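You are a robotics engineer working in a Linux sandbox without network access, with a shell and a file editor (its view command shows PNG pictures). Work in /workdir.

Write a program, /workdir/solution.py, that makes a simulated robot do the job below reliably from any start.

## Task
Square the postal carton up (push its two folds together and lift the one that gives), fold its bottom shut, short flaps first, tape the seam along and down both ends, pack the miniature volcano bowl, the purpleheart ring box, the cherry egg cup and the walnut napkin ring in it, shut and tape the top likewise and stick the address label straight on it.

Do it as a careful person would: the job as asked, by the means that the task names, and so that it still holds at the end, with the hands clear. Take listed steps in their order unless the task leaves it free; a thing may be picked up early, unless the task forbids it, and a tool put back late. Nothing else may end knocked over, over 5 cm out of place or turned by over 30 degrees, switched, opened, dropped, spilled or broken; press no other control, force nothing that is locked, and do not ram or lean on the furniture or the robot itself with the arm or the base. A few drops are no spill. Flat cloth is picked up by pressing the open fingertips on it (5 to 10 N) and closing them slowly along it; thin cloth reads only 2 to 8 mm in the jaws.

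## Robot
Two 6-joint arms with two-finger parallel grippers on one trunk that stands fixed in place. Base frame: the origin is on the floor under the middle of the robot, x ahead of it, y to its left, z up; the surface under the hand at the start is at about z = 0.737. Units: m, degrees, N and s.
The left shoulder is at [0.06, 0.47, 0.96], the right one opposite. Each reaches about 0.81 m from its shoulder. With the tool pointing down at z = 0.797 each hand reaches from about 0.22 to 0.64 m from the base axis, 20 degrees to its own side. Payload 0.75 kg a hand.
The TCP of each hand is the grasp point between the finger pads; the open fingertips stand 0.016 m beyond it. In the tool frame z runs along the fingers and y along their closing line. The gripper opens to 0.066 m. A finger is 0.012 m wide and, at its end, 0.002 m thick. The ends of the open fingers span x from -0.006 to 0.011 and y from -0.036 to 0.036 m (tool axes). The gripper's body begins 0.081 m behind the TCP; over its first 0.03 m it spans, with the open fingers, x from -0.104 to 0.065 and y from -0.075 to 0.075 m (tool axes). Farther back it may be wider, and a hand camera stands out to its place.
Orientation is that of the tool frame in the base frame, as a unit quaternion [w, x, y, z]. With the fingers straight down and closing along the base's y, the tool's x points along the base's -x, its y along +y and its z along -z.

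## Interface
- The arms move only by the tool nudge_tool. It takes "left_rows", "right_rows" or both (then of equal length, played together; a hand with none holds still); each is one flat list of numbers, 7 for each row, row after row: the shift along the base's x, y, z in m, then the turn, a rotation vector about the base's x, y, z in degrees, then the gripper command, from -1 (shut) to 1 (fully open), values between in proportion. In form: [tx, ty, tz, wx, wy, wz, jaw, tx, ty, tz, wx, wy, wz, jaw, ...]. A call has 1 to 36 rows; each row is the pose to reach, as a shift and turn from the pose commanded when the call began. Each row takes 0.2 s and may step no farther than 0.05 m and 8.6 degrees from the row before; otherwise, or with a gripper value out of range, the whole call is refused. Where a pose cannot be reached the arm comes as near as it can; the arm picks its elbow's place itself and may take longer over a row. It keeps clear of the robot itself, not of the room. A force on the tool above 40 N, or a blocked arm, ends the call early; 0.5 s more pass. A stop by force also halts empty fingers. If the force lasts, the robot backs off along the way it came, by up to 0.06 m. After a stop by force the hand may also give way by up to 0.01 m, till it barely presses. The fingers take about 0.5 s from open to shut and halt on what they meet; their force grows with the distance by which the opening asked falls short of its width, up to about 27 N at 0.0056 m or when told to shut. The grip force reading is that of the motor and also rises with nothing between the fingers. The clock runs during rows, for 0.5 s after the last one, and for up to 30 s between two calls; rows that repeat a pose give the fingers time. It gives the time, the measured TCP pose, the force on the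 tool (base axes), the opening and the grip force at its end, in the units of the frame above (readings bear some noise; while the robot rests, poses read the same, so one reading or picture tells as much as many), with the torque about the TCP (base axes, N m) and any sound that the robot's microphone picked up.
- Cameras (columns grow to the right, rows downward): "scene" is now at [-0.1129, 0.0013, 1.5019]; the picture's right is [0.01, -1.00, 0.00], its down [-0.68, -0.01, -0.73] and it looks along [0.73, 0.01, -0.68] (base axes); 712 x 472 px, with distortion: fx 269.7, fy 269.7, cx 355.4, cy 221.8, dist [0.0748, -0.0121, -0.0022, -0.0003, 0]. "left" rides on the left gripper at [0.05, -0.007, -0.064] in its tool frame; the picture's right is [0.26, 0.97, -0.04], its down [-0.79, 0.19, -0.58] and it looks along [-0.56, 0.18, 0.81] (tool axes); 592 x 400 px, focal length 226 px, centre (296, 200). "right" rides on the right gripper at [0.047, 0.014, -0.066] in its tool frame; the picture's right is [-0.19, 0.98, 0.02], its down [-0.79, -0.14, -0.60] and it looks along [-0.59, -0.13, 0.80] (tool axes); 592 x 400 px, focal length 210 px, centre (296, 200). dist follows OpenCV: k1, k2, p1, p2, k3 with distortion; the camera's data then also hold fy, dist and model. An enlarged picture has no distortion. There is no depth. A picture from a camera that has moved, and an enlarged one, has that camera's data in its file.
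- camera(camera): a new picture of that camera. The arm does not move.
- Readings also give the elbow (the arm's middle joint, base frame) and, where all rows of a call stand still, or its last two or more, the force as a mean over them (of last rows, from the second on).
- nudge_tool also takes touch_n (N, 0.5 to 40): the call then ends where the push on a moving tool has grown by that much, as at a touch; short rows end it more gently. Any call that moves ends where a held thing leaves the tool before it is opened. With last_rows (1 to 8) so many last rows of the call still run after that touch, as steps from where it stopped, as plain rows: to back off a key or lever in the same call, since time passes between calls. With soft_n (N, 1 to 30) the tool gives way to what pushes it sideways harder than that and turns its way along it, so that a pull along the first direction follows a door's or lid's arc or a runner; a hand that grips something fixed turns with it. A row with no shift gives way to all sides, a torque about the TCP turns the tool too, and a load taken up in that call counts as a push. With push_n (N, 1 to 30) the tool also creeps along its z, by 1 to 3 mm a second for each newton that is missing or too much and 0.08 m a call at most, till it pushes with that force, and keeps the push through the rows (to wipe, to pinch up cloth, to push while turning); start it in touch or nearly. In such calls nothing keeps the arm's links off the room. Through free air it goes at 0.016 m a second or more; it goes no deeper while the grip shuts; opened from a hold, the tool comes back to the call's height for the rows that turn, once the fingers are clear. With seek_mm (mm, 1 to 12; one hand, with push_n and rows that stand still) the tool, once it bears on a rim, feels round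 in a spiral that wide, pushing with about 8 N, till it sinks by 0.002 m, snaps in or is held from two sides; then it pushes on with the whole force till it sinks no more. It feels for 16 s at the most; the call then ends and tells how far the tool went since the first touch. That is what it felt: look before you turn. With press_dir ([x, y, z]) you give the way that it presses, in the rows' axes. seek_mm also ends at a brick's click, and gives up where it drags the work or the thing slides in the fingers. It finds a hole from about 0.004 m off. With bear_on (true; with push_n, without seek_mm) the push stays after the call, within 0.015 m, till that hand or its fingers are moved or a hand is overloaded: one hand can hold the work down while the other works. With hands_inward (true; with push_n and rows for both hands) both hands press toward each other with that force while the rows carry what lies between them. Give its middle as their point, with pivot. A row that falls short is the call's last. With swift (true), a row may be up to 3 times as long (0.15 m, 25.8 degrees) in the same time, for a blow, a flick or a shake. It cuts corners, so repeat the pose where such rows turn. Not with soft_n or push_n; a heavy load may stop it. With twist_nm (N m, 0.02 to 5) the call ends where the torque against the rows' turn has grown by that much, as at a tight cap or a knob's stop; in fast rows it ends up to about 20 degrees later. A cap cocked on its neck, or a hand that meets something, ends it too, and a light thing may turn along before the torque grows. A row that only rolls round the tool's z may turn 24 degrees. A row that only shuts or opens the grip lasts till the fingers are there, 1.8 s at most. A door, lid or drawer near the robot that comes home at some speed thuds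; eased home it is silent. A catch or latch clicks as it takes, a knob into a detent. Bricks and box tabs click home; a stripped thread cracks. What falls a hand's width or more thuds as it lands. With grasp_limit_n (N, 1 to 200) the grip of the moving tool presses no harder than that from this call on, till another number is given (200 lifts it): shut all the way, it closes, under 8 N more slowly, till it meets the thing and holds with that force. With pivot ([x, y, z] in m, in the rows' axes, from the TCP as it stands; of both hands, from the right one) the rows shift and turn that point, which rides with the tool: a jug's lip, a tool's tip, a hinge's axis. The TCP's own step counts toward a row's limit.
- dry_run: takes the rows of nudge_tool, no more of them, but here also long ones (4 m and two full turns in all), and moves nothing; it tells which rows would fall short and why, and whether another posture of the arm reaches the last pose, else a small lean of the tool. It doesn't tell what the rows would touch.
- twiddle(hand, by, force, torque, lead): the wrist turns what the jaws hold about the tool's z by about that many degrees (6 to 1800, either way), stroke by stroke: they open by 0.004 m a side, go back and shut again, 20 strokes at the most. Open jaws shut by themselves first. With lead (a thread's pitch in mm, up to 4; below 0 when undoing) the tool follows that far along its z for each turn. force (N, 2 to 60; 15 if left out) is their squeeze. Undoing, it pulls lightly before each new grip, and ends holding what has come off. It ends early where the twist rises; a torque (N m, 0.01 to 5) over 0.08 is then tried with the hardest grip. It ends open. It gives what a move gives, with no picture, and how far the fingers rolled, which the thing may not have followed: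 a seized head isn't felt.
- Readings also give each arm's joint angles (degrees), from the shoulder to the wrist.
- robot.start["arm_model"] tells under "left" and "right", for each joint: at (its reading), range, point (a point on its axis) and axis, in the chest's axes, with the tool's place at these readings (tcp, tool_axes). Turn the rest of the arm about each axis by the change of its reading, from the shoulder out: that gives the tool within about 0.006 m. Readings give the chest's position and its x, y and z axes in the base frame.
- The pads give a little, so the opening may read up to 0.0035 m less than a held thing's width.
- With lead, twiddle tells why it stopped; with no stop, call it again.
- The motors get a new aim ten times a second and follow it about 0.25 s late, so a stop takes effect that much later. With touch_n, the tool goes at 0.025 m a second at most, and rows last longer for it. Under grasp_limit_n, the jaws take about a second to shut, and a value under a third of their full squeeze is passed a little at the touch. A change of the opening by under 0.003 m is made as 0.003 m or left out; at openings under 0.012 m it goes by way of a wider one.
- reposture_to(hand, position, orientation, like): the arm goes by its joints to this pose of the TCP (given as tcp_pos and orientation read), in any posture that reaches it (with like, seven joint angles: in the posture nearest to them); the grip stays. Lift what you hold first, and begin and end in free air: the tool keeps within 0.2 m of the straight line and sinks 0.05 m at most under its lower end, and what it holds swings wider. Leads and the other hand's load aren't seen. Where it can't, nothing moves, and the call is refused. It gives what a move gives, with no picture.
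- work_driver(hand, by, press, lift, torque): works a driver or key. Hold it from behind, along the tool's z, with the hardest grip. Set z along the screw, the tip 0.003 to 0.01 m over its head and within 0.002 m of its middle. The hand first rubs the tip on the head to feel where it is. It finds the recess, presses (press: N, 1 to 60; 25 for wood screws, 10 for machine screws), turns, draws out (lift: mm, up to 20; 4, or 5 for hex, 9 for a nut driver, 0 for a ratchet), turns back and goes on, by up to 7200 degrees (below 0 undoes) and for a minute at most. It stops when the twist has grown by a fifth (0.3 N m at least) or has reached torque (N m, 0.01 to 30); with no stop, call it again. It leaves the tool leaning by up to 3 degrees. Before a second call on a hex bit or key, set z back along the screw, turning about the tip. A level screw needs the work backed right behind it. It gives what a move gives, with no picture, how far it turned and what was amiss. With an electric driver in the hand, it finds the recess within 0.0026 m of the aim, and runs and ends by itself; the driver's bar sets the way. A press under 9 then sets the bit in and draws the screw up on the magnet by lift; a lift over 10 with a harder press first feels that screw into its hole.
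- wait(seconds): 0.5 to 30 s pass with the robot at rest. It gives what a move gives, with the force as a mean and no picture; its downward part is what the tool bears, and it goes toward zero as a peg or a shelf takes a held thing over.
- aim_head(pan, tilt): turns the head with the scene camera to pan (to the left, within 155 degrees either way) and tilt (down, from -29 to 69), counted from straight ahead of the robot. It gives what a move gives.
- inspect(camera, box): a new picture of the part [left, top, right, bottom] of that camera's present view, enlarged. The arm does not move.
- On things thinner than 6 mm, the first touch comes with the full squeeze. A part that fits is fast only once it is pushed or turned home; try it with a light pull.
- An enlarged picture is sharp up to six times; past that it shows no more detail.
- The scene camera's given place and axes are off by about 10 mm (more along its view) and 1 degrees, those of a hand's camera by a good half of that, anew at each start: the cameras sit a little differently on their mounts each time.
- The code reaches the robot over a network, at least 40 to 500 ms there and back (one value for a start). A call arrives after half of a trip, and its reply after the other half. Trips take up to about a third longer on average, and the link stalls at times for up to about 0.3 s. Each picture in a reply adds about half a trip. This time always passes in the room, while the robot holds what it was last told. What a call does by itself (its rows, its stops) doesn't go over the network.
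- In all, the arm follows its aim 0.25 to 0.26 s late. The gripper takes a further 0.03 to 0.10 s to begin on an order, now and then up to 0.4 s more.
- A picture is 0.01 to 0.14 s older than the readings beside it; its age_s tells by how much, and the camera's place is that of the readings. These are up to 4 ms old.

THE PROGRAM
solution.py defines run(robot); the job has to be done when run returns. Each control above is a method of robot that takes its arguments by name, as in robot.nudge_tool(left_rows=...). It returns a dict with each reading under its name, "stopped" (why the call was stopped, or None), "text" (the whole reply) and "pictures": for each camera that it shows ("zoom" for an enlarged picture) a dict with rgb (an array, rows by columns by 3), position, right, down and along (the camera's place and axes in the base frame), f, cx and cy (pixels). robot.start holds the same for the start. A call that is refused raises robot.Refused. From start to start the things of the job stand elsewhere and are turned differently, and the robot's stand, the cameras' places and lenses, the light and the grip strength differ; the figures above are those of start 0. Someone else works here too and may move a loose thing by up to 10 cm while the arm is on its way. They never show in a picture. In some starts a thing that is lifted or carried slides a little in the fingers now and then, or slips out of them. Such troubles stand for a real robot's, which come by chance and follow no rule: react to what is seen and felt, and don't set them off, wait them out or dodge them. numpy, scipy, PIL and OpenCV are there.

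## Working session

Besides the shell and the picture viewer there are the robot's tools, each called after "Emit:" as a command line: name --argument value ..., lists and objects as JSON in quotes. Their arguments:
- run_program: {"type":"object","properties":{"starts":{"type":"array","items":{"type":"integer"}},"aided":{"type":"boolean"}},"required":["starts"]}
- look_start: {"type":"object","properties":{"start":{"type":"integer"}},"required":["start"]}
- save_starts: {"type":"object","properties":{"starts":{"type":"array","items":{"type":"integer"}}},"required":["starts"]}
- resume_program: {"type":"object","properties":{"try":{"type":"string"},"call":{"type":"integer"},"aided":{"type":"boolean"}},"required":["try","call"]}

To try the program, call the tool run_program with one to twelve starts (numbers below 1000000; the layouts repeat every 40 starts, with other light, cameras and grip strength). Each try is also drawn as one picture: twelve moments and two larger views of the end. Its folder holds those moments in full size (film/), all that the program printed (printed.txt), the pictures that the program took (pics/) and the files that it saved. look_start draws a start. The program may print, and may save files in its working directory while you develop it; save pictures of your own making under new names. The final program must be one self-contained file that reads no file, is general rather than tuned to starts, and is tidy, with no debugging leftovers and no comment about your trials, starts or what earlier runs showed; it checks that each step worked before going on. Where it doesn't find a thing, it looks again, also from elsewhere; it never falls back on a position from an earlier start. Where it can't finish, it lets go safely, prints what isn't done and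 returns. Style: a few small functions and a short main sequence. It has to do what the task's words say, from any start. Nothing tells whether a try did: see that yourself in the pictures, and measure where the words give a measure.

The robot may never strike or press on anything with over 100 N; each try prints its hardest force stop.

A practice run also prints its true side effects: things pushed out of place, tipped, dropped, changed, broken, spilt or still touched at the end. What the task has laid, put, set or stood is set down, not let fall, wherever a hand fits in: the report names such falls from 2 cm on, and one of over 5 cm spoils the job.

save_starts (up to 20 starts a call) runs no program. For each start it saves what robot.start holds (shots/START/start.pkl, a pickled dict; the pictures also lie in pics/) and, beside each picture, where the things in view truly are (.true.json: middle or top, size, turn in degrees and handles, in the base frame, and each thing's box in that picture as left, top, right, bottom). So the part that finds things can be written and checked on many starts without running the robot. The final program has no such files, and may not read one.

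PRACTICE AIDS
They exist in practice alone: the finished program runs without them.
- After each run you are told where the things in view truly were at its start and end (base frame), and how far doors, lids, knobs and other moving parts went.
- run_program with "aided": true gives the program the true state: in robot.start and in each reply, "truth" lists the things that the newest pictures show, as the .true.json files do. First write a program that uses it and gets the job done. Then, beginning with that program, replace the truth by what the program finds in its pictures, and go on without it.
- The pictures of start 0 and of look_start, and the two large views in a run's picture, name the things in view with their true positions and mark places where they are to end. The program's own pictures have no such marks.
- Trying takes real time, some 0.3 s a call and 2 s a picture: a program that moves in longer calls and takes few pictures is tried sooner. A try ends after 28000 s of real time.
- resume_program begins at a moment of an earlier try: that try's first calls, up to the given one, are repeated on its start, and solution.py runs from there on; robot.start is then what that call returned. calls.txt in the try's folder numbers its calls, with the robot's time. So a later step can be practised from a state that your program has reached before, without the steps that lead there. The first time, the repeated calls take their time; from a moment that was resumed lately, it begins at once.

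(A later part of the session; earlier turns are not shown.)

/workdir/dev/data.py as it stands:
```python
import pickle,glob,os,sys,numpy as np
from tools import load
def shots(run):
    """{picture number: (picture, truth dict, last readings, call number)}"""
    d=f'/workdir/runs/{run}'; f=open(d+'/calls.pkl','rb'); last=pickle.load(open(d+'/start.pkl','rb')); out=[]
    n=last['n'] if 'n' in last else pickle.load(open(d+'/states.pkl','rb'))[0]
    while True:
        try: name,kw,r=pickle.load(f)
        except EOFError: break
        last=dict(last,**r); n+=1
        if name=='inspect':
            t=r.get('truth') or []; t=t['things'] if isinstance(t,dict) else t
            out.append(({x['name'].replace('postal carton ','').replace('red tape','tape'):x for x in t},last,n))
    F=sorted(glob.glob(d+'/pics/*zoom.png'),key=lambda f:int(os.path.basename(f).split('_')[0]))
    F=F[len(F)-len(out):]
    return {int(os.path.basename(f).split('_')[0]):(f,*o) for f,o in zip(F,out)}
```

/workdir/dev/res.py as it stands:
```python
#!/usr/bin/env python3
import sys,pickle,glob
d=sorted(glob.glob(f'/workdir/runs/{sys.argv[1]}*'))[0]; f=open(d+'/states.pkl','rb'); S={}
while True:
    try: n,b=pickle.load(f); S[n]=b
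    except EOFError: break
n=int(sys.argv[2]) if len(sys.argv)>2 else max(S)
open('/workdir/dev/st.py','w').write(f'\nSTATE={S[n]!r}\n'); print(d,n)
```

```bash
cd /workdir && cat src/e_items.py src/f_carton.py
```

```text
SLOTS = {BOWL: (-0.04, 1), CASE: (-0.031, -1), CUP: (0.02, 1), RING: (0.031, -1)}
PACKING_LEAN, PACKING_YAW = -20, 65


def grips(item, lean):
    """Poses in which the open fingers stand on either side of an item."""
    yaws = range(0, 360, 15) if item.half[0] < 0.002 else (-15, 0, 15, 165, 180, 195)
    point = item.centre + (item.top - item.centre[2] - 0.008) * 0.42 * Z
    return [tip_at(point, turn(Z, bearing(item.along) + yaw) @ turn(Y, lean) @ DOWN, OPEN) for yaw in yaws]


def check_grip(arm, name, width):
    if arm.gap < width:
        raise Failed(f"the {name} is not in the hand")


def pick(g, arm, name, grip, height):
    g.approach(name, **{arm.side: above(grip, height)})
    arm.move(above(grip, 0.045), free=True)
    arm.move(grip, grip._replace(jaw=SHUT), step=0.012, hold=3, grasp_limit_n=15)
    note(g, 'grip', name)  # dbg
    check_grip(arm, name, 0.025)
    arm.move(above(arm.goal, height), step=0.018)
    check_grip(arm, name, 0.025)


def put(arm, name, pose, height):
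    """Set an item down, open the fingers just clear of it and go up."""
    arm.swing(above(pose, height)._replace(jaw=SHUT))
    arm.move(above(pose, 0.4 * height)._replace(jaw=SHUT), step=0.02, free=True)
    arm.move(pose._replace(jaw=SHUT), step=0.01)
    note(arm.rig, 'put', name)  # dbg
    check_grip(arm, name, 0.025)
    arm.move(pose._replace(jaw=min(OPEN, (arm.gap + 0.012) / 0.033 - 1)), hold=3, grasp_limit_n=200)
    arm.move(above(arm.goal, height), step=0.018)


def free_spots(g, solids):
    """Spots on the table, each with a mark that is 0 if it looks bare and has room around it, and less otherwise."""
    spots = np.array(list(product(np.arange(0.29, 0.52, 0.01), np.arange(-0.04, 0.35, 0.01), [g.table])))
    shot, disc = g.look(spots, 0.05), np.array([r * heading(a) for r in (0.015, 0.03) for a in range(0, 360, 15)])
    edges = sample(norm(cv2.GaussianBlur(shot.edges, (0, 0), 4), axis=-1), shot.pixel(spots[:, None] + disc)).max(1)
    room = np.min([distance(spots, solid._replace(top=9)) for solid in solids], 0)
    return zip(np.minimum(0, (room - 0.045) / 0.02) + np.minimum(0, 0.15 - edges) * 3, spots)


def shift_item(g, name, worth, better=lambda item: True):
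    """Take an item to the better spot that is worth most, if there is one, turned as the right hand needs it for packing."""
    thing, solids = g.things[name], g.solids(name)
    item = thing.solid
    places = [(mark, item._replace(centre=spot, along=heading(PACKING_YAW))) for mark, spot in free_spots(g, solids) if mark > -0.8]
    spots = sorted((mark + worth(there), *there.centre) for mark, there in places if better(there))[-12:]
    if not spots:
        log('  !! no better spot', name)  # dbg
        return

    def room(arm, pose):
        return min(ease(arm, [pose, above(pose)], solids), 0.7) - pose.R[2, 2] / 2

    def ways(arm, lean):
        first, grip = best_of((room(arm, grip), grip) for grip in grips(item, lean))
        for (mark, *spot), yaw in product(spots, range(-120, 121, 20)):
            place, askew = moved(grip, turn(Z, yaw), item.centre, np.array(spot)), abs(item.along @ heading(PACKING_YAW + 90 - yaw))
            yield first + room(arm, place) + mark - abs(yaw) / 1500 - 80 * item.half[0] * askew, (arm, grip, place, spot, yaw)
    arm, grip, place, spot, yaw = best_of(way for arm in g.arms for lean in range(-60, 61, 15) for way in ways(arm, lean))[1]
    log('  shift', name, arm.side, fmt(item.centre * 1000), '->', fmt(np.array(spot) * 1000), yaw, fmt([s[0] * 100 for s in spots]), 'ease', fmt([100 * ease(arm, [p, above(p)], solids) for p in (grip, place)]), f'{grip.R[2, 2]:.2f}')  # dbg
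    pick(g, arm, name, grip, 0.08)
    put(arm, name, place, 0.08)
    g.things[name] = thing._replace(place=(*spot[:2], thing.place[2] + yaw, *thing.place[3:]))
    g.swing(*PARK)
    g.see(name)


def packing_grip(g, item, solids):
    """How easily the right hand takes an item, leaning as it must in the box, and its grip for that."""
    def mark(pose):
        easy = min(ease(g.right, [pose, above(pose), above(pose, 0.205)], solids), 0.8)
        return easy - abs(g.right.angles(pose)[6]) / 1000 if easy > 0 else easy
    return best_of((mark(pose), pose) for pose in grips(item, PACKING_LEAN))


def box_walls(box):
    """The walls and the flaps of the upright box, as blocks."""
    sides = zip((box.left, box.seam, -box.left, -box.seam), box.flaps, 2 * ((SHORT, LONG), (LONG, SHORT)))
    points = [(box.lid + (span + BOARD) / 2 * out + r * slope(out, 90 + fold), out, length)
              for out, fold, (span, length) in sides for r in np.linspace(0, FLAP, 4)]
    return [Solid(point, out, (0, length / 2), BOARD / 2, point[2] + BOARD) for point, out, length in points]


def put_in(g, name, grip):
    """Lower an item to its own place on the floor of the box."""
    box, walls, (along, row) = g.carton, box_walls(g.carton), SLOTS[name]
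    spot = np.array([*box.centre[:2], g.table]) + axes(box.seam) @ (along, 0.031 * row, 2 * BOARD + 0.002)
    places = [moved(grip, turn(Z, box.yaw + 90 * row + yaw) @ turn(Y, PACKING_LEAN) @ DOWN @ grip.R.T, g.things[name].solid.centre, spot)
              for yaw in range(-30, 31, 3)]
    place = max(places, key=lambda pose: min(margin(g.right.angles(pose)) / 500,
                                             *(clearance(above(pose, z), walls) for z in (0, 0.03, 0.06))))
    log('  in', name, round(1000 * clearance(place, walls)), round(margin(g.right.angles(place))))  # dbg
    pick(g, g.right, name, grip, 0.205)
    put(g.right, name, place, 0.195)
    del g.things[name]


def unpacked(g):
    return [name for name in ITEMS if name in g.things]


def pack_one(g):
    """Pack an item that the right hand can take; if there is none, bring one within its reach."""
    items = {name: g.see(name).solid for name in unpacked(g)}
    options = {name: packing_grip(g, item, g.solids(name)) for name, item in items.items()}
    name = max(items, key=lambda name: options[name][0])
    log('  pack', name, fmt([100 * o[0] for o in options.values()]))  # dbg
    if options[name][0] > 0.2 - 0.1 * g.attempt:
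        return put_in(g, name, options[name][1])
    name = max(items, key=lambda name: max(ease(g.left, [grip], g.solids(name)) for grip in grips(items[name], 0)) / 10
               - norm(items[name].centre[:2] - (0.3, 0.12)))
    solids = g.solids(name)
    shift_item(g, name, lambda item: packing_grip(g, item._replace(half=(0.003, 0)), solids)[0] - item.centre[0])


BENCH, SEAM, SHEAR = np.array([0.40, -0.125, 0]), -18, 0.014


def bench_place(g):
    """Where the carton stands for folding, taping and packing, as a block."""
    places = [Solid(BENCH + [x, y, g.table], heading(SEAM), (LONG / 2 + BOARD, SHORT / 2 + BOARD), 0.0, g.table + WALL + FLAP)
              for x in (0, -0.01, -0.02) for y in np.arange(-0.04, 0.05, 0.01)]
    fixed = g.solids("carton", *ITEMS)
    return max(places, key=lambda place: 2 * min(0.035, *(gap(place, solid) for solid in fixed)) - norm((place.centre - BENCH)[:2]))


def footprint(flat):
    return Solid(flat.centre, flat.seam, ((LONG + SHORT) / 2, WALL / 2 + FLAP), 0.0, flat.centre[2] + 0.007)


def slide_way(flat, to, count=6):
    """The flat carton on its way to another place; it shifts early and turns late."""
    return [flat._replace(centre=flat.centre + t * (2 - t) * (to.centre - flat.centre), yaw=flat.yaw + t * t * (to.yaw - flat.yaw))
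            for t in np.linspace(0, 1, count)]


def on_top(flat, left, aside, force=0.0, up=0.0):
    """Fingertips on top of the flat carton, toward its two folds."""
    top = flat.centre + (0.007 + up) * Z
    return (tip_at(top + flat.axes @ (aside / 2 - 0.14, aside, 0), tool_axes(left, -Z), -0.4, -force * Z),
            tip_at(top + 0.06 * flat.seam, tool_axes(-Z, heading(-150)), -0.4, -force * Z))


def slide(g, flat, to):
    """Press on the flat carton with both hands and slide it to another place."""
    way, height = slide_way(flat, to._replace(centre=to.centre + 0.012 * unit(to.centre - flat.centre)), 9), SHORT * slope(X, g.carton.angle)[2]
    hold = max(((slope(heading(yaw), -pitch), aside) for aside in (0, 0.04) for pitch in (75, 60, 45) for yaw in (-100, -85, -45, -30, -15)),
               key=lambda hold: ease(g.left, [on_top(t, *hold)[0] for t in way], g.solids("carton")) - 5 * hold[1])
    log('  slide', fmt(hold[0] * 100), hold[1])  # dbg
    g.approach("carton", *on_top(flat, *hold, up=height + 0.075))
    g.move(on_top(flat, *hold, up=height + 0.015), free=True)
    g.move(*(on_top(t, *hold, 5, -0.003) for t in way), step=0.008)
    g.move(on_top(to, *hold), on_top(to, *hold, up=height + 0.075))


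def on_folds(carton, angle, force=0.0, out=0.0, up=(0, 0), tilt=11):
    """The corner of one left finger in the left fold, the flanks of the right fingers on the right fold.

    That finger stands on the table, so its tilt sets its corner to the crease's height. From square on,
    the right hand bears down so that the table alone holds the carton."""
    u, v, left = carton.seam, carton.left, left_fold(carton)
    right = left + LONG * u + SHORT * slope(u, angle)
    t = np.interp(angle, (15, 70), (0, 1))
    R = turn(Z, 55 * max(0, 1 - 1.7 * t)) @ turn(v, (tilt - 44) * t * t - tilt) @ turn(u, -32 * (1 - t * t)) @ tool_axes(-Z, -u)
    return (finger_at(left - (0.008 + out) * u + (0.002 + 0.003 * t + up[0]) * Z, R, v, force * (0.5 - 0.4 * t) * u),
            tip_at(right + (0.008 + 0.012 * t + out) * u + (up[1] - 0.004 - 0.003 * t) * Z, turn(v, -26 * t) @ tool_axes(-Z, u), 0.3,
                   -force * slope(u, np.interp(angle, (0, 80, 92, 110), (0, 32, 72, 85)))))


def strength(point):
    """How hard the right arm can push sideways at a point before it counts as blocked."""
    return min(27, 0.052 * STIFFNESS[0] / norm(point[:2] - (0.06, -0.47)) ** 2)


def push_folds(g, carton, tilt):
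    """Push the folds together and lift the right one, which gives, so far over that the walls spring back to square."""
    def go(*steps):
        g.move(*(on_folds(carton, max(angle, carton.angle), force, out, up, tilt) for angle, force, out in steps), step=0.008, swing=5)

    def go_right(*steps):
        g.right.move(*(on_folds(carton, angle, force, 0, up)[1] for angle, force in steps), step=0.006)
    g.approach("carton", *on_folds(carton, carton.angle, 0, 0.008, (0.08, 0.08), tilt))
    g.hoped = [lying(left_fold(carton), carton.yaw, angle) for angle in (20, 45, 70, 88)]
    g.move(*(on_folds(carton, carton.angle, 0, 0.008, (z, z), tilt) for z in (0.02, 0.008)), free=True)
    up, flat = (0.008 - feel_down(g.left), 0), carton.angle < 6
    if g.left.p[2] > on_folds(carton, carton.angle, tilt=tilt)[0].p[2] + 0.012:
        raise Failed("something is in the way of the left hand")
    if flat:
        feel_down(g.right)
        up = up[0], g.right.p[2] + 0.003 - on_folds(carton, carton.angle)[1].p[2]
    go((0, 0, 0.008), (0, 8, 0))
    span = norm(g.left.tip - g.right.tip)
    for force in (13, 18, 21, 23, 25, 27) if flat else (14,):
        go((8, force, 0))
        if norm(g.right.sent.p - g.right.told.p) > 0.053 or norm(g.right.force) > 23:
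            break
    note(g, f'up {fmt(np.array(up) * 1000)} force {force} span {span:.3f}')  # dbg
    go((12, force - 2, 0), (17, 18, 0), (24, 13, 0), (40, 7, 0))
    note(g, f'span {norm(g.left.tip - g.right.tip):.3f}')  # dbg
    if norm(g.left.tip - g.right.tip) > span + 0.012:
        go((20, 6, 0), (0, 4, 0), (0, 0, 0.005))
        raise Failed("the carton did not open")
    go((55, 5, 0), (70, 4, 0), (80, 4, 0), (92, 10, 0))
    note(g, 'square')  # dbg
    g.left.move(above(shifted(g.left.goal, -0.01 * carton.seam), 0.06), above(shifted(g.left.goal, -0.15 * carton.seam), 0.16))
    go_right(*((angle, 9) for angle in np.linspace(100, 142, 5)))
    g.call("wait", seconds=10)
    note(g, 'over')  # dbg
    go_right((125, 5), (110, 3), (100, 0))
    g.right.move(above(shifted(g.right.goal, 0.04 * carton.seam)), step=0.015)


def leaning_room(flat, solid):
    """How far a block is from the left wall when that leans out past square."""
    reach = min(0.133, 1.4 * (solid.top - flat.centre[2] + 0.012))
    return gap(solid, footprint(flat._replace(centre=flat.centre - reach * flat.seam)))


def spare_room(flat, to, bench, item):
    """How far an item is out of the way of sliding the carton to a place, squaring it there and standing it on the bench."""
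    return min(gap(item, bench) - 0.03, (item.centre - bench.centre) @ heading(SEAM + 90) - 0.125, leaning_room(to, item),
               *(clearance(on_folds(to, angle, out=0.015)[0], [item]) - 0.008 for angle in (2, 45, 90)),
               *(gap(item, footprint(on)) - 0.005 for on in slide_way(flat, to)[1:]))


def squaring_place(g, flat, bench, bother):
    """The place for squaring that the hands reach well and that asks for the least moving about."""
    fixed, items = g.solids("carton", *ITEMS), [g.things[name].solid for name in ITEMS]

    def mark(to):
        hands = [on_folds(to, 2, out=0.008), on_folds(to, 45), on_folds(to, 90), (on_folds(to, 90)[0], on_folds(to, 142)[1])]
        room = min(ease(arm, poses, fixed) for arm, poses in zip(g.arms, zip(*hands)))
        if room < 0:
            return room - 9
        gaps = [min(gap(footprint(t), solid) for solid in [PLATFORM, *fixed]) for t in slide_way(flat, to)]
        return (min(room, 0.6) + 50 * min(0, min(gaps) - min(gaps[0], 0.015), *(leaning_room(to, solid) for solid in fixed))
                + strength(hands[0][1].p) / 20 - 0.15 * sum(spare_room(flat, to, bench, item) < 0 for item in items)
                - bother * (to is not flat) - norm(to.centre - flat.centre) - abs(to.yaw - flat.yaw) / 200)
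    return max([flat] + [flat._replace(centre=np.array([x, y, flat.centre[2]]), yaw=yaw) for x in np.arange(0.36, 0.45, 0.02)
                         for y in np.arange(-0.26, -0.05, 0.02) for yaw in (flat.yaw, -90, -75, -60)], key=mark)


def make_room(g, room):
    """Shift the items that lack room, as far toward the robot as may be."""
    for name in sorted(ITEMS, key=lambda name: -g.things[name].place[1]):
        if room(g.things[name].solid) < 0 and room(g.see(name).solid) < 0:
            lack = room(g.things[name].solid)
            shift_item(g, name, lambda item: 40 * min(room(item), 0.014) - item.centre @ (2, 1, 0), lambda item: room(item) > lack + 0.01)


def square_up(g):
    bench = bench_place(g)
    for bother in (0.15, 0.3, 0.5) if g.carton.angle < 55 else ():
        flat = lying(left_fold(g.carton), g.carton.yaw)
        to = squaring_place(g, flat, bench, bother + g.carton.angle / 100)
        log('  place', fmt(flat.centre[:2] * 1000), round(flat.yaw), '->', fmt(to.centre[:2] * 1000), round(to.yaw), 'bench', fmt(bench.centre * 1000))  # dbg
        make_room(g, partial(spare_room, flat, to, bench))
        if to is flat:
            break
        slide(g, flat, to)
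        see_carton(g, *(lying(left_fold(on), on.yaw, g.carton.angle) for on in slide_way(flat, to)[3:]))
    push_folds(g, g.carton, (11, 7, 15)[g.attempt % 3])


def stand(g):
    """Take the open carton by a long bottom flap and stand it on its top flaps; while it hangs, it shears away from the robot."""
    carton, (u, v, w) = g.carton, g.carton.axes.T
    to = Carton(bench_place(g).centre + (FLAP + WALL / 2) * Z, SEAM, 180 - carton.angle, UPRIGHT)
    hinge = carton.centre + (SHORT * slope(u, carton.angle) + BOARD * w) / 2 - (WALL / 2 + BOARD) * v

    def way(bend, yaw):
        grip = tip_at(hinge - 0.038 * v, turn(w, yaw) @ tool_axes(v, u), SHUT)
        bent, edge = moved(grip, turn(u, -bend), hinge, hinge), hinge - FLAP * v
        around = moved(grip, turn(u, -bend), edge, edge + min(bend, 25) * 0.0006 * w)._replace(jaw=OPEN)
        last = moved(grip, to.axes @ turn(Z, 180) @ carton.axes.T, carton.centre, to.centre - SHEAR * to.seam)
        return [shifted(around, -0.06 * around.R[:, 2]), around, bent, last]
    near, around, bent, last = way(*max(product(range(0, 41, 5), (-20, 0, 20, 40)),
                                        key=lambda c: min(ease(g.right, way(*c)), 0.8) - c[0] / 200 - c[1] / 1000))
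    log('  stand ease', round(ease(g.right, [near, around, bent, last]), 2))  # dbg
    g.approach("carton", right=above(near, 0.05))
    g.hoped = [to]
    g.right.move(near, free=True)
    g.right.move(around, step=0.015)
    g.right.move(bent, step=0.015, hold=1)
    note(g, 'pinch')  # dbg
    check_grip(g.right, "flap", 0.0008)
    hanging = moved(last, turn(Z, (carton.yaw - SEAM) % 360 - 180), last.p, [*(bent.p + last.p)[:2] / 2, last.p[2] + 0.07])
    g.right.move(above(bent, 0.04), hanging, above(last, 0.07), above(last, 0.015), step=0.02, free=True)
    note(g, 'hang')  # dbg
    g.right.move(last, last._replace(jaw=0), step=0.008, hold=2)
    g.right.move(above(g.right.goal))


def on_flap(hinge, inward, angle, radius, force):
    """A point on the outside of a flap that is folded in by an angle, and the push that folds it on."""
    along, push = slope(inward, 90 - angle), slope(inward, -angle)
    return hinge + radius * along - BOARD * push, force * push


def on_short_flaps(box, angle, radius, force=0.0, gap=0.066):
    """One finger of each hand on a short flap; the other comes down outside the end wall."""
    for s in (1, -1):
        point, push = on_flap(box.rim - s * (LONG / 2 * box.seam + 0.012 * box.left), s * box.seam, angle, radius, force)
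        yield finger_at(point, tool_axes(slope(-s * box.left, -64), s * box.left), s * box.seam, push, gap)


def fold_short_flaps(g):
    """Fold both short flaps in so far that they spring back to level."""
    def go(*steps, **options):
        g.move(*(on_short_flaps(g.carton, *step) for step in steps), **options)
    g.hoped = [g.carton._replace(flaps=(g.carton.flaps[0], 92, g.carton.flaps[2], 92))]
    g.swing(*on_short_flaps(g.carton, -15, 0.1))
    go((-25, 0.06), free=True)
    go((0, 0.055, 1), (20, 0.052, 4), (45, 0.05, 5), (70, 0.046, 5), (95, 0.042, 5), (125, 0.042, 5),
       (138, 0.044, 5, 0.052), (146, 0.045, 3, 0.036), (156, 0.046, 0, 0.024), step=0.007, hold=3)
    g.call("wait", seconds=7)
    note(g, 'short')  # dbg
    go((125, 0.044, 0), (90, 0.044), (15, 0.075), step=0.015)
    g.move(*([shifted(arm.goal, SIDE[arm.side] * out * g.carton.left + 0.035 * Z) for arm in g.arms] for out in (0.04, 0.16)))


def on_long_flaps(box, angle, radius, force=0.0):
    """Both open fingers of each hand on a long flap."""
    for inward in (-box.left, box.left):
        point, push = on_flap(box.rim - SHORT / 2 * inward + BOARD * Z - 0.025 * box.seam, inward, angle, radius, force)
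        yield tip_at(point, tool_axes(slope(inward, -32), -Z), OPEN, push)


def fold_long_flaps(g):
    """Fold both long flaps in, which also squares the box and turns it to suit the hands."""
    def go(box, *steps, **options):
        g.move(*(on_long_flaps(box, *step) for step in steps), **options)
    shut = g.carton._replace(yaw=SEAM, angle=90, flaps=(53, 90, 53, 90))
    g.hoped = [shut]
    g.swing(*on_long_flaps(g.carton, -45, 0.13))
    go(g.carton, (-50, 0.065), free=True)
    go(g.carton, (-25, 0.06), (-5, 0.06), step=0.007)
    go(shut, (0, 0.058, 3), (20, 0.058, 6), (45, 0.058, 6), (70, 0.056, 6), (90, 0.052, 7), step=0.007)
    g.call("wait", seconds=6)
    note(g, 'long')  # dbg
    go(shut, (70, 0.056), (20, 0.07), (-45, 0.13), step=0.015)


def on_walls(point, seam, roll, force=0.0, out=0.0, pitch=7):
    """The open fingers of both hands on the long walls; they grip only when nearly square to them."""
    for left in (np.cross(Z, seam), np.cross(seam, Z)):
        yield tip_at(point + (SHORT / 2 + BOARD + out) * left, tool_axes(slope(-left, -pitch), slope(-seam, 18 - roll)), 0.6, -force * left)


def carry_box(g, way):
    """Squeeze the box between the hands and take it along a way of points, each with its seam and roll."""
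    def off(point, seam, roll, up, out=0.06, pitch=20):
        return on_walls(point + up * Z, seam, roll, 0, out, pitch)
    first, last = partial(on_walls, *way[0]), partial(on_walls, *way[-1])
    g.approach("carton", *off(*way[0], 0.1))
    g.move(first(0, 0.015), free=True)
    g.move(first(0), first(8), step=0.008)
    g.move(*(on_walls(point + 0.018 * Z, seam, roll, 8) for point, seam, roll in way), last(8), last(0), step=0.012, swing=5)
    note(g, 'tipped')  # dbg
    g.move(off(*way[-1], 0.005, 0.015, 10), off(*way[-1], 0.035, 0.025, 15), off(*way[-1], 0.1), off(*way[-1], 0.16))


def centre_box(g):
    """Take the upright box back to the bench if it has got away from there."""
    box, bench = g.carton, bench_place(g).centre
    if box.upright and (norm((box.centre - bench)[:2] / (0.025, 0.04)) > 1 or abs(box.yaw - SEAM) > 14):
        to, up = box._replace(centre=np.array([*bench[:2], box.centre[2]]), yaw=SEAM), 0.032 * Z
        log('  !! centre box', fmt((box.centre - bench)[:2] * 1000), round(box.yaw))  # dbg
        carry_box(g, [(box.centre + up, box.seam, 90), (to.centre + up, to.seam, 90)])
        see_carton(g, to, box)


def tip_over(g):
    """Squeeze the box ahead of its middle and tip it onto the face that is toward the robot, higher up where things stand close."""
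    box, bench, solids = g.carton, bench_place(g).centre, g.solids("carton")
    half, ahead, back, stance = (0.109, 0.012, 0.025, ON_END) if box.upright else (0.0545, 0.032, 0.02, UPRIGHT)
    to = bench - back * heading(SEAM)

    def tipping(yaw, up):
        foot = np.array([*box.centre[:2], g.table]) + (ahead + 0.75 * up) * box.seam
        return [(foot + t * (to - foot) + slope(X, 90 * t) @ (0.13 + up, 0, half + ahead + 0.75 * up) * Z,
                 heading(box.yaw + t * (SEAM + yaw - box.yaw)), 90 * t) for t in np.linspace(0, 1, 10)]
    way = max((tipping(yaw, up) for up in (0, 0.006, 0.012) for yaw in (0, 5, 10)),
              key=lambda way: min(0.007, *(round(clearance(next(on_walls(*at)), solids), 3) for at in way)))
    log('  tip', round(1000 * (way[0][0][2] - g.table)), round(bearing(way[-1][1])))  # dbg
    g.hoped = [Carton(to if box.upright else bench, bearing(way[-1][1]), 90, stance, base=90)]
    carry_box(g, way)


def in_long_flaps(box, angle, radius, force=0.0):
    """One finger of each hand on the inside of a long flap."""
    for inward, pitch in ((-box.left, 55), (box.left, 75)):
        point, push = on_flap(box.rim - SHORT / 2 * inward + BOARD * Z, inward, angle, radius, 1)
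        yield finger_at(point + BOARD * push, tool_axes(slope(box.seam, -pitch), -box.seam), inward, -force * push)


def spread_flaps(g):
    """Bend the long flaps outward to make room for the hand."""
    def go(*steps, **options):
        g.move(*(in_long_flaps(g.carton, *step) for step in steps), **options)
    g.hoped = [g.carton._replace(flaps=(-20, 0, -20, 0))]
    g.swing(*in_long_flaps(g.carton, 0, 0.12))
    go((10, 0.09), (20, 0.055), free=True)
    go((0, 0.052, 1), (-20, 0.052, 5), (-48, 0.052, 5), step=0.007)
    g.call("wait", seconds=5)
    note(g, 'spread')  # dbg
    go((-30, 0.055), (0, 0.08), (0, 0.12))
```

```bash
cd /workdir && cat src/h_label.py; cat dev/b.sh dev/L.sh dev/M.sh; ls dev; cat dev/hooks*.py 2>/dev/null | head -150
```

```text
NIP, BESIDE = 0.014, 0.032


def on_label(label, yaw, pitch, jaw, back=0.0):
    """The left fingers, one over the other, at the near edge of the label, or so far back from there."""
    along = label.R @ heading(yaw)
    return tip_at(label.p - (LABEL[0] / 2 - NIP) * label.R[:, 0] - back * along, tool_axes(slope(along, -pitch), np.cross(along, Z)), jaw)


def label_place(box):
    return Pose(box.lid + BESIDE * box.left + 0.001 * Z, axes(box.seam))


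def see_label(g, length=LABEL[0]):
    """The match and the pose of the label, of which so long a part, from its far edge on, lies on the lid."""
    box, place = g.carton, label_place(g.carton)
    guess = Thing(lambda: [block((LABEL[0] - length) / 2 * X, np.diag([length, *LABEL[1:]]))], place.p[2], (*place.p[:2], box.yaw), (0.008, 0.008, 5))
    shot = g.look(place.p, 0.1)
    shot.keep_white()
    match, found = fit(shot, guess.model, guess.place, guess.spread, (16, 8, 4, 2, 1))
    seen(g, 'label', guess._replace(place=found), match)  # dbg
    return match, guess._replace(place=found).pose


def take_label(g):
    """Pinch the label where it stands out from the feeder and peel it off; gives the angle at which the hand holds it."""
    label, solids = above(g.see("label feeder").pose, FEEDER), g.solids("label feeder")

    def mark(yaw):
        poses = on_label(label, yaw, 18, 0, 0.05), on_label(label, yaw, 18, 0)
        return min(0.8, ease(g.left, poses, solids), ease(g.left, [on_label(label_place(g.carton), yaw, 27, SHUT)])) - abs(yaw) / 100
    yaw = max(range(-25, 26, 5), key=mark)
    log('  label yaw', yaw, round(mark(yaw), 2))  # dbg
    on = partial(on_label, label, yaw, 18)
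    g.approach("label feeder", above(on(0, 0.05), 0.1))
    g.left.move(on(0, 0.05), on(0, 0.025), step=0.02, free=True)
    g.left.move(on(0), above(on(SHUT), 0.003), step=0.008, hold=3)
    note(g, 'pinch', 'label')  # dbg
    g.left.move(*(above(on(SHUT, 0.3 * up), up) for up in (0.01, 0.1)), step=0.006)
    note(g, 'lifted', 'label')  # dbg
    return yaw


def dab(g, label, along, force, up=0.0):
    return tip_at(label.p + along * label.R[:, 0] + up * Z, tool_axes(slope(g.carton.seam, -75), -g.carton.seam), 0.2, -force * Z)


def lay_label(g):
    """Lay the label beside the seam, set it straight by sight, and pin it with the right hand while the left lets go."""
    yaw, place = take_label(g), label_place(g.carton)
    on = partial(on_label, place, yaw)
    g.left.move(above(on(18, SHUT), 0.1), step=0.02, free=True)
    g.left.move(above(on(18, SHUT), 0.04), above(on(22, SHUT), 0.02), step=0.006)
    for _ in range(4):
        match, label = see_label(g, 0.06)
        if match < 0.2:
            raise Failed("the label is not in the hand")
        if norm(label.p - place.p) < 0.004 and norm(rotvec(label.R @ place.R.T)) < 1.5:
            break
        on = partial(on_label, moved(on.args[0], place.R @ label.R.T, label.p, place.p), yaw)
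        g.left.move(above(on(22, SHUT), 0.035), above(on(22, SHUT), 0.02), step=0.004)
    g.left.move(above(on(27, SHUT), 0.009), step=0.004)
    g.right.swing(dab(g, label, 0.04, 0, 0.1))
    g.right.move(dab(g, label, 0.04, 0, 0.02), free=True)
    g.right.move(dab(g, label, 0.04, 0), dab(g, label, 0.04, 7), step=0.006)
    note(g, 'pinned', 'label')  # dbg
    g.left.move(g.left.goal._replace(jaw=-0.8), hold=2)
    g.left.move(above(on(27, -0.8, 0.04), 0.011), step=0.004)
    g.left.move(above(shifted(on(27, -0.8, 0.06), 0.14 * g.carton.left)))
    g.right.move(above(g.right.goal))


def press_label(g):
    """Dab the label on all along; wiping would drag the box."""
    on = partial(dab, g, see_label(g)[1])
    g.right.swing(on(0.049, 0, 0.08))
    for along in np.linspace(0.049, -0.049, 7):
        g.right.move(on(along, 0, 0.012), free=True)
        g.right.move(on(along, 0), *3 * [on(along, 7)], on(along, 0, 0.012), step=0.006)
    g.right.move(above(g.right.goal))
    g.pressed = True


def labelled(g):
    match, label = see_label(g)
    return g.pressed and match > 0.3 and abs(label.R[:, 0] @ g.carton.left) < 0.09
#!/bin/bash
# usage: b.sh [STOP] [RUN CALL]   (dev build)   |  b.sh final
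cd /workdir
if [ "$1" == final ]; then cat src/?_*.py | grep -v '# dbg$' > solution.py
else cat src/?_*.py dev/hooks.py > solution.py; echo "STOP = ${1:-99}" >> solution.py
 [ -n "$2" ] && { dev/res.py $2 $3; cat dev/st.py >> solution.py; }
fi
python3 -m py_compile solution.py
#!/bin/bash
# L.sh RUN_startN [from-regex [to-regex]] : log part;  no regex = digest
f=/workdir/runs/$1/log.txt
if [ -z "$2" ]; then grep -E "^== .* #[1-9]|FAILED|!|search|calib|table|ABORT|DONE|Error|Failed" $f | sed 's/<[^>]*> //g' | grep -vE "0.00 0.00|pack_one #1|tip_over #1" | cut -c1-${W:-140}
else sed -n "/$2/,/${3:-ZZZ}/p" $f | sed 's/<a rip[^>]*> /R /g' | cut -c1-${W:-160}; fi
#!/bin/bash
cd /workdir; echo ${@:-0 1 2 3 4 5 6 7 8 9 10 11 14 15 17 18 19 23 25 26 28} | tr ' ' '\n' | OMP_NUM_THREADS=1 xargs -P2 -I{} sh -c "python3 dev/mock2.py {} 2>&1 | grep -E '!!|ABORT|rror|FAIL|line ' | sed 's/^/{}/'"
L.sh
M.sh
all.sh
b.sh
bias.py
blk.py
cams.pkl
cl.py
core.py
core_old.py
data.py
dev0.py
e1.py
e2.py
e3.py
e4.py
e5.py
e6.py
e7.py
e8.py
e9.py
far.py
fl.py
gun0.py
hooks.py
ident.py
last.sh
lat.py
layouts.py
lead.py
long0.py
mk.sh
mk4.sh
mk5.sh
mock.py
mock2.py
models.py
mont.py
motion0.py
off.py
og.py
ov.py
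p1.py
plan.py
rc.py
res.py
rips.py
sh.py
st.py
steps.py
steps2.py
steps3.py
steps_old.py
sub.py
t.py
t1.py
t10.py
t11.py
t12.py
t13.py
t14.py
t2.py
t3.py
t4.py
t5.py
t6.py
t7.py
t8.py
t9.py
tools.py
tp.py
true.py
vision.py
vs.py
vt.py
x1.py
x2.py
x3.py
x4.py

import io, json, pickle, traceback, types, time
_calls = open('calls.pkl', 'wb'); _log = open('log.txt', 'w'); _states = open('states.pkl', 'wb')
np.set_printoptions(precision=4, suppress=True, linewidth=200)
STATE = None; STOP = 99; MAXTRY = 9; NOTES = True
def log(*a, **k): print(*a, file=_log, flush=True, **k)
def V(*a): return np.array(a, float)
def fmt(v): return ' '.join(f'{x:.0f}' for x in v)
class _Pk(pickle.Pickler):
    def persistent_id(self, o):
        if isinstance(o, Rig): return '_G'
        return o.__name__ if isinstance(o, (type, types.FunctionType)) and globals().get(o.__name__) is o else None
class _Un(pickle.Unpickler):
    def persistent_load(self, k): return globals()[k]
def _name(n):
    for k in (*ITEMS, 'tape gun'):
        if n.endswith(k) and 'goal' not in n: return k
    return n.replace('postal carton ', '').replace('address ', '')
_Worker = Worker
class Worker(_Worker):
    def __init__(self, robot):
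        globals()['_G'] = self; self.truth = {}; self.n = 0; self.clock = 0
        if STATE: self.robot = robot; self.__dict__.update(_Un(io.BytesIO(STATE)).load())
        else: self.robot = robot; self.take(robot.start); super().__init__(robot)
        pickle.dump(dict({k: v for k, v in robot.start.items() if k != 'pictures'}, n=self.n if STATE else 0), open('start.pkl', 'wb'))
    def take(self, r):
        tr = r.get("truth") or []
        for t in (tr['things'] if isinstance(tr, dict) else tr): t['n'] = self.n; self.truth[_name(t['name'])] = t
    def call(self, name, **kw):
        self.n += 1
        try: r = super().call(name, **kw)
        except self.robot.Refused as e: log('  ! refused', self.n, name, str(e)[:150]); pickle.dump(('refused', kw, {}), _calls); raise
        self.take(r); self.clock = r.get('clock', self.clock)
        pickle.dump((name, kw, {k: v for k, v in r.items() if k != 'pictures'}), _calls); _calls.flush()
        if name not in ('inspect', 'camera'):
            extra = [l.split('; the commanded')[0][:130] for l in r['text'].split('\n') if l and not l.startswith(('left_', 'right_', 'left joints', 'right joints', 'chest', 'head', 'clock', 'stops so far'))]
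            for l in extra: log(f'<{l[7:]}>', end=' ') if l.startswith('heard') else log('  !', self.n, l)
        return r
    def play(self, poses, free, options):
        for a in poses:
            q = a.q; worst = 99; sing = 99
            for P in poses[a]:
                q2 = a.angles(P); worst = min(worst, margin(q2)); q = q if q2 is None else q2; sing = min(sing, abs(q[5]))
            if worst < 1 or sing < 8: log('  !! limit', self.n + 1, a.side, round(worst), 'sing', round(sing), fmt(q), where())
        return super().play(poses, free, options)
def where():
    return '/'.join(f'{f.name}:{f.lineno}' for f in traceback.extract_stack() if f.name not in ('<module>', 'run', 'until', 'move', 'swing', 'play', 'where', 'go', 'approach', 'nudge_tool', 'call'))[-40:]
def true_carton(g):
    T = {k: t for k, t in g.truth.items() if t['n'] == g.n}
    if 'postal carton' not in T: return None
    t = T['postal carton']; W = [T[k] for k in ('left wall', 'right wall', 'back wall') if k in T]
    c = (V(*t['centre']) + V(*T['back wall']['centre'])) / 2 if 'back wall' in T else None
    return c, t, (180 - W[0]['now'] if 'back' in W[0]['name'] else W[0]['now']) if W else -1, ' '.join(sorted(''.join(w[0] for w in k.split()[:2][::-1]) + f"{v['now']:.0f}" for k, v in T.items() if k.endswith('flap') and abs(v['now']) > 2))
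def seen(g, name, thing, match):
    s = f'  {g.n} {name} {match:.2f} {fmt(V(*thing.place[:2]) * 1000)} {fmt(thing.place[2:3] if name != "carton" else thing.place[2:])}'
    if name == 'carton':
        tc = true_carton(g)
        if tc: s += f" | e {fmt((thing.place[:2] - tc[0][:2]) * 1000) if tc[0] is not None else '?'} yaw {tc[1]['yaw']:.0f} tilt {tc[1]['tilt']} a {tc[2]:.0f} {tc[3]}"
    else:
        t = g.truth.get('label' if 'label' in name else name)
        if t and t['n'] == g.n: s += f" | e {fmt((V(*thing.place[:2]) - t['centre'][:2]) * 1000)} yaw {t.get('yaw', 0):.0f}" + (f" TILT {t['tilt']}" if t.get('tilt') else '')
        if name in ITEMS and match > .45 and (not t or t['n'] != g.n or norm(V(*thing.place[:2]) - t['centre'][:2]) < .004): return
    log(s)
def note(g, text, key='carton'):
    if not NOTES: return log(f'  {g.n} {text}')
    P = {'carton': V(.41, -.13, .84), 'label': g.left.tip}.get(key)
    if P is None: P = min((a.tip for a in g.arms), key=lambda p: p[2])
    g.look(P, .22 if key in ('carton', 'tape gun') else .12); s = ''
    if key == 'carton':
        tc = true_carton(g)
        if tc: s = f"{fmt(V(*tc[1]['centre']) * 1000)} yaw {tc[1]['yaw']:.0f} tilt {tc[1]['tilt']} a {tc[2]:.0f} {tc[3]}"
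    elif key in g.truth and g.truth[key]['n'] == g.n:
        t = g.truth[key]; s = f"{fmt(V(*t['centre']) * 1000)} yaw {t.get('yaw', 0):.0f} tilt {t.get('tilt')} z {fmt((V(*t['foot_top_z']) - g.table) * 1000)} tip {fmt((P - g.table * Z) * 1000)}"
    log(f'  {g.n} {text}:', s, *(f"| {a.side[0]} {fmt((a.p - a.goal.p) * 1000)} F {fmt(a.force)} g {a.gap * 1000:.0f}" for a, p in zip(g.arms, PARK) if norm(a.p - p.p) > .05))
def gun_true(g, guess):
    t = g.truth['tape gun']; c = V(*t['centre']); h = V(*t['handles'][0]) - c
    def res(w):
        R = Rot.from_rotvec(w).as_matrix() @ guess
        return np.r_[(R @ V(-.093, -.018, 0) - h) / .0006, (np.degrees(np.arccos(np.clip(R[2, 2], -1, 1))) - t['tilt']) / .4, (np.abs(R[2]) @ V(.307, .125, .058) - np.diff(t['foot_top_z'])) / .001, np.cross(R[:,1],g.right.R[:,1]) * 40]
    return c, Rot.from_rotvec(min((least_squares(res, g.right.R[:,1]*k + 1e-3) for k in (-.7,0,.7)),key=lambda r:r.cost).x).as_matrix() @ guess
def note_gun(t, match, first):
    g = t.g; gun = t.gun(t.error); r = gun.p + gun.R @ ROLLER; B = axes(-g.carton.seam); s = f'  {g.n} {match:.2f}'
    if first: s += f' held {fmt((r - t.arm.p) @ t.arm.R * 1000)} rot {fmt(t.error[3:])}'
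    if g.truth.get('tape gun', {}).get('n') == g.n:
        c, G = gun_true(g, g.right.R @ HELD.R); true = c + G @ (ROLLER - .029 * Z); tc = true_carton(g); s += f' e {fmt((r - true) @ B * 1000)}'
        F = [v['centre'] for k, v in g.truth.items() if k.endswith('flap') and k.split()[0] in ('front', 'back') and v['centre'][2] > g.carton.lid[2] - .02 and v['n'] == g.n]
        if len(F) == 2 and not first:
            lid = np.mean(F, 0) + .002 * Z; Bt = axes(-heading((tc[1]['yaw'] + 90) % 180 - 90)) if tc else B
            s += f' box {fmt((g.carton.lid - lid) @ B * 1000)} TRUE {fmt((true - lid) @ Bt * 1000)}'
    log(s, end='\n' if first else ' ')
def begin(g, step):
    log(f'== {g.k} {step.__name__} #{g.attempt} call {g.n} t {g.clock:.0f} cpu {time.process_time():.0f}')
    if g.attempt >= MAXTRY and step is tape: raise RuntimeError('maxtry')
    b = io.BytesIO(); _Pk(b).dump({k: v for k, v in g.__dict__.items() if k not in ('robot', 'truth')})
    pickle.dump((g.n, b.getvalue()), _states); _states.flush()
def run(robot):
    g = Worker(robot)
    try:
        if not STATE:
            survey(g); g.k = 0
            if 'postal carton' in g.truth: log('table e', round(1000 * (g.table - g.truth['postal carton']['foot_top_z'][0]), 1))
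        for g.k in range(g.k, min(STOP, len(JOB))): until(g, *JOB[g.k][1:])
        g.k += 1; begin(g, run); log('DONE')
    except Exception:
        log('ABORT', traceback.format_exc()[-350:]); let_go(g)
```

```bash
cd /workdir && ls runs | tail -12; W=150 dev/L.sh 087_start13 "== 4 tape #0" "== 5" | head -90
```

```text
086_start7
086_start8
087_start10
087_start13
087_start15
087_start25
087_start26
087_start28
087_start4
087_start6
087_start7
087_start8
== 4 tape #0 call 244 t 517 cpu 39
  245 tape gun 0.83 491 -470 -37
  248 tape gun 0.74 491 -470 -37 | e -7 3 yaw -37
  255 0.71 held 147 32 139 rot 3 -2 2 e 5 0 1
  259 carton 0.46 402 -126 -18 93 88 110 88 90 | e -3 3 yaw 161 tilt 90 a 88 bb90 bf84 bl90 br92
  262 0.73 e -0 2 -6 box 4 -1 -4 TRUE -137 -5 28 miss -1 1 1 lag -1 1 1 fix 0 -1 -1
  264 0.69 e -2 2 -5 box 3 -1 -4 TRUE -136 -7 -56 miss -0 -2 -0 lag -2 2 -0 fix 0 1 -1
  267 0.67 e -1 2 -6 box 3 -1 -4 TRUE -120 -6 -50 miss -0 -0 -0 lag 11 -0 -1 fix 8 1 -1
<rip>   269 0.67 e -1 1 -6 box 3 -1 -4 TRUE -120 -5 -29 miss -0 -1 -0 lag 10 -1 -1 fix 15 2 -1
<rip>   271 0.69 e -1 1 -6 box 3 -1 -4 TRUE -119 -3 -8 miss -0 1 -0 lag 6 1 -0 fix 19 1 -1
  275 0.71 e 0 1 -5 box 3 -1 -4 TRUE -87 -3 28 miss 18 1 -2 lag -1 1 1 fix 5 1 1
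  277 0.71 e 2 -0 -5 box 2 -1 -4 TRUE -106 -1 30 miss 2 1 -1 lag -3 3 -0 fix 3 -1 2
<rip>   280 0.71 e -1 1 -5 box 2 -1 -2 TRUE -89 -11 12 miss 8 -7 -3 lag 5 1 -3 fix -2 5 -0
<rip>   283 0.71 e 2 -0 -5 box 3 -1 -2 TRUE -111 -0 30 miss -4 2 -3 lag -3 1 -1 fix 1 3 2
<rip>   286 0.72 e 0 1 -5 box 3 -1 -2 TRUE -92 -2 13 miss 6 2 -2 lag 4 1 -3 fix -3 2 0
<rip>   288 0.72 e 1 -1 -5 box 3 -1 -2 TRUE -75 -0 13 miss 0 1 -2 lag 3 2 -1 fix -3 1 -0
<rip>   290 0.72 e -1 1 -5 box 3 -1 -2 TRUE -51 -3 13 miss 0 -0 -2 lag 3 0 -0 fix -3 1 -1
<rip>   292 0.69 e 1 0 -4 box 3 -1 -2 TRUE -31 -1 13 miss -0 1 -2 lag 3 1 0 fix -3 1 -0
<rip>   294 0.65 e -1 -1 -4 box 3 -1 -2 TRUE -8 1 13 miss -2 1 -1 lag 2 1 0 fix -2 1 -0
  299 0.70 e 1 1 -4 box 2 -1 -2 TRUE -30 -0 30 miss -4 2 -2 lag -3 1 -1 fix 1 -1 2
<rip>   302 0.69 e 2 -1 -4 box 2 -1 -2 TRUE -13 -1 13 miss 7 -0 -1 lag 5 2 -2 fix -4 -0 1
<rip>   304 0.68 e 2 1 -3 box 2 -1 -2 TRUE 10 -3 13 miss 0 -1 -1 lag 3 1 -0 fix -4 0 1
<rip>   306 0.68 e 3 -1 -3 box 2 -1 -2 TRUE 40 1 13 miss 2 1 -0 lag 5 1 0 fix -6 0 1
<rip>   308 0.68 e 1 0 -3 box 2 -1 -2 TRUE 69 0 13 miss -0 1 0 lag 3 2 0 fix -6 -1 1
<rip>   310 0.68 e 3 -0 -2 box 2 -1 -2 TRUE 98 0 13 miss 1 0 1 lag 4 2 0 fix -6 -1 1
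  315 0.73 e 2 -3 3 box 3 -1 -2 TRUE 133 2 2 miss -7 -2 13 lag -0 3 8 fix -1 1 -9
  317 0.71 e 4 -4 0 box 3 -1 -2 TRUE 136 4 -10 miss -2 -1 -2 lag -3 2 6 fix 1 1 -8
<rip>   320 0.73 e 3 -2 4 box 3 -1 -2 TRUE 123 5 -17 miss 3 2 3 lag 0 2 9 fix 1 -0 -10
<rip>   322 0.73 e 2 -3 2 box 2 -1 -2 TRUE 123 4 -41 miss 2 2 -4 lag -0 2 7 fix 1 -1 -7
  324 0.73 e 2 -4 5 box 3 -1 -2 TRUE 123 5 -56 miss 1 0 3 lag -1 1 9 fix 1 -1 -9
<snap>   336 gun back: 486 -472 767 yaw -41 tilt 0 z 1 59 tip 432 -446 154 | l 1 1 0 F 1 0 -3 g 53 | r 0 0 -3 F -0 -0 -3 g 52
  339 carton 0.44 401 -130 -19 92 90 90 90 90 | e -2 2 yaw 161 tilt 90 a 87 bb90 bl90
  340 carton 0.45 401 -130 -19 92 90 90 90 90 | e -2 2 yaw 161 tilt 90 a 87 bb90 bl90
  covered 59 56 55 55 56 56 56 56 57 58 59 63
  covered 66 65 65 64 64 64 65 64 63 63 63 63
  covered 34 35 38 38 39 40 39 38 41 41 42 42
== 5 tip_over #0 call 345 t 706 cpu 51
```

```bash
cd /workdir && cat dev/t14.py; cat dev/sub.py; cat dev/vs.py
```

```text
# t14.py RUNS : box tracker variants during taping
from vs import *
import multiprocessing as mp
def eps(run):
    E=[]; last=None; new=False
    for l in open(f'/workdir/runs/{run}/log.txt'):
        if ' held ' in l and ' rot ' in l: new=True
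        m=re.search(r' carton [\d.]+ (-?\d+) (-?\d+) (-?\d+) (-?\d+)',l)
        if m: last=V(*m.groups())
        m=re.search(r'(\d+) [\d.]+ e (\S+) (\S+) (\S+) box (\S+) (\S+) (\S+) TRUE (\S+) (\S+) (\S+)',l)
        if m:
            if new: E.append((run,last,[])); new=False
            E[-1][2].append(V(*m.groups()))
    return E
def plain(angle): 
    end=turn(Z,-angle+0)@X
    return [block(0*Z,((LONG+2*BOARD)*X,-(SHORT+2*BOARD)*end,Z))]
def shape(box,table,var):
    t=as_thing(box,table); P=t.shape(*t.place[3:])
    if var==0: return list(P),[]
    top=box.lid[2]-table
    strip=block((top-.002)*Z,np.diag((LONG+.02,.02,.006)))
    if var==1: return list(P),[strip]
    if var==2: return list(P)+[block((top+.0006)*Z,np.diag((LONG,.048,.0004)))],[]
    W=P[::3].copy()
    if var==3:
        c=corners(W); end=unit((W[1].reshape(-1,3)[1]-W[1].reshape(-1,3)[0])); end=end*np.sign(end[1])
        return [block(top/2*Z-.001*Z,((LONG+2*BOARD)*X,(SHORT+2*BOARD)*end,(top-.002)*Z))],[]
def job(a):
    run,first,rows=a; S=at_call(run); g=state(run,int(rows[0][0])); out=[]; rows=rows[::2] if len(rows)>30 else rows
    L=open(f'/workdir/runs/{run}/log.txt').read(); gauge=np.r_[np.median(np.array(re.findall(r'carton .* \| e (-?\d+) (-?\d+)',L),float),0),float(re.search(r'table e (.*)',L)[1])]/1000
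    box=g.carton._replace(centre=np.r_[first[:2]/1000,g.carton.centre[2]],yaw=first[2],angle=first[3],flaps=LEVEL); D=[]
    for r in rows:
        F,g.truth,x,_=S[int(r[0])]; g.right.read(x); c,G=gun_true(g,g.right.R@HELD.R)
        lid=np.mean([v['centre'] for k,v in g.truth.items() if k.endswith('flap') and k.split()[0] in('front','back') and v['centre'][2]>g.carton.lid[2]-.02],0)
        yaw=(g.truth['postal carton']['yaw']+90)%180-90 if 'postal carton' in g.truth else np.nan
        D.append((Shot(load(F),g.head.error),placed(rigid_shape('tape gun'),Pose(c-G@(.029*Z)+gauge,G)),lid,yaw,r))
    for var,blurs in VAR:
        P,H=shape(box,g.table,var); place=np.r_[box.centre[:2],box.yaw]; res=[]
        model=lambda x,y,yaw,P=P: placed(P,Pose((x,y,g.table),turn(Z,yaw)))
        for shot,gun,lid,yaw,r in D:
            m,place=fit(shot,model,place,(.004,.004,2),blurs,hiders=[*gun,*model(*place,H)]); e=(np.r_[place[:2],0]-lid)@axes(-heading(place[2]))*1000
            res.append((e[0],e[1],place[2]-yaw,r[2]-e[1],m,r[7]))
        out.append(np.array(res))
    return out
VAR=eval(sys.argv[1])
if __name__=='__main__':
    E=[e for r in sys.argv[2:] for e in eps(r)]; R=mp.Pool(2).map(job,E)
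    for e,r in zip(E,R): print(e[0][9:],int(e[2][0][0]),*(f"| {np.median(a[:,3]):4.1f} sd {a[:,1].std():3.1f} n>4 {(abs(a[:,1]-np.median(a[:8,1]))>4).sum():2} y {np.nanmean(a[:,2]):4.1f} m{np.median(a[:,4]):.2f}" for a in r))
import glob
def sub(a,b):
    hits=[f for f in glob.glob('/workdir/src/?_*.py')+['/workdir/dev/hooks.py','/workdir/dev/mock2.py'] if a in open(f).read()]
    assert len(hits)==1 and open(hits[0]).read().count(a)==1,(hits,a[:80])
    s=open(hits[0]).read(); open(hits[0],'w').write(s.replace(a,b))
def put(head,text):
    """replace the top-level or method definition that starts with head"""
    import re
    hits=[f for f in glob.glob('/workdir/src/?_*.py') if '\n'+head in open(f).read()]; assert len(hits)==1,(hits,head)
    s=open(hits[0]).read(); i=s.index('\n'+head)+1; ind=len(head)-len(head.lstrip())
    m=re.search(r'\n+(?= {0,%d}[^ \n])'%ind,s[i:]); j=i+m.start() if m else len(s.rstrip('\n'))
    open(hits[0],'w').write(s[:i]+text.strip('\n')+s[j:] if text else s[:i].rstrip('\n')+s[j:])
import os,glob,sys
sys.path.insert(0,'/workdir/dev'); os.makedirs('/tmp/vs',exist_ok=True); os.chdir('/tmp/vs')
exec(''.join(open(f).read() for f in sorted(glob.glob('/workdir/src/?_*.py'))+['/workdir/dev/hooks.py']))
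from data import shots as _shots
from tools import load,save
def shots(run): return {k:(F,{_name(t['name']):t for t in tr.values()},r,n) for k,(F,tr,r,n) in _shots(run).items()}
def at_call(run): return {v[3]:v for v in shots(run).values()}
src=open('/workdir/dev/vt.py').read(); exec(src[src.index('def fmt'):src.index('N={')])
def arm_of(side,r): return Arm(side,types.SimpleNamespace(robot=types.SimpleNamespace(start=r)))
def state(run,n=10**9):
    global _G
    f=open(f'/workdir/runs/{run}/states.pkl','rb'); S={}
    while True:
        try: k,b=pickle.load(f); S[k]=b
        except EOFError: break
    _G=g=_Worker.__new__(_Worker); g.__dict__.update(_Un(io.BytesIO(S[max([k for k in S if k<=n] or [min(S)])])).load()); return g
def calls(run):
    f=open(f'/workdir/runs/{run}/calls.pkl','rb'); n=pickle.load(open(f'/workdir/runs/{run}/start.pkl','rb'))['n']; C={}
    while True:
        try: n+=1; C[n]=pickle.load(f)
        except EOFError: return C
```

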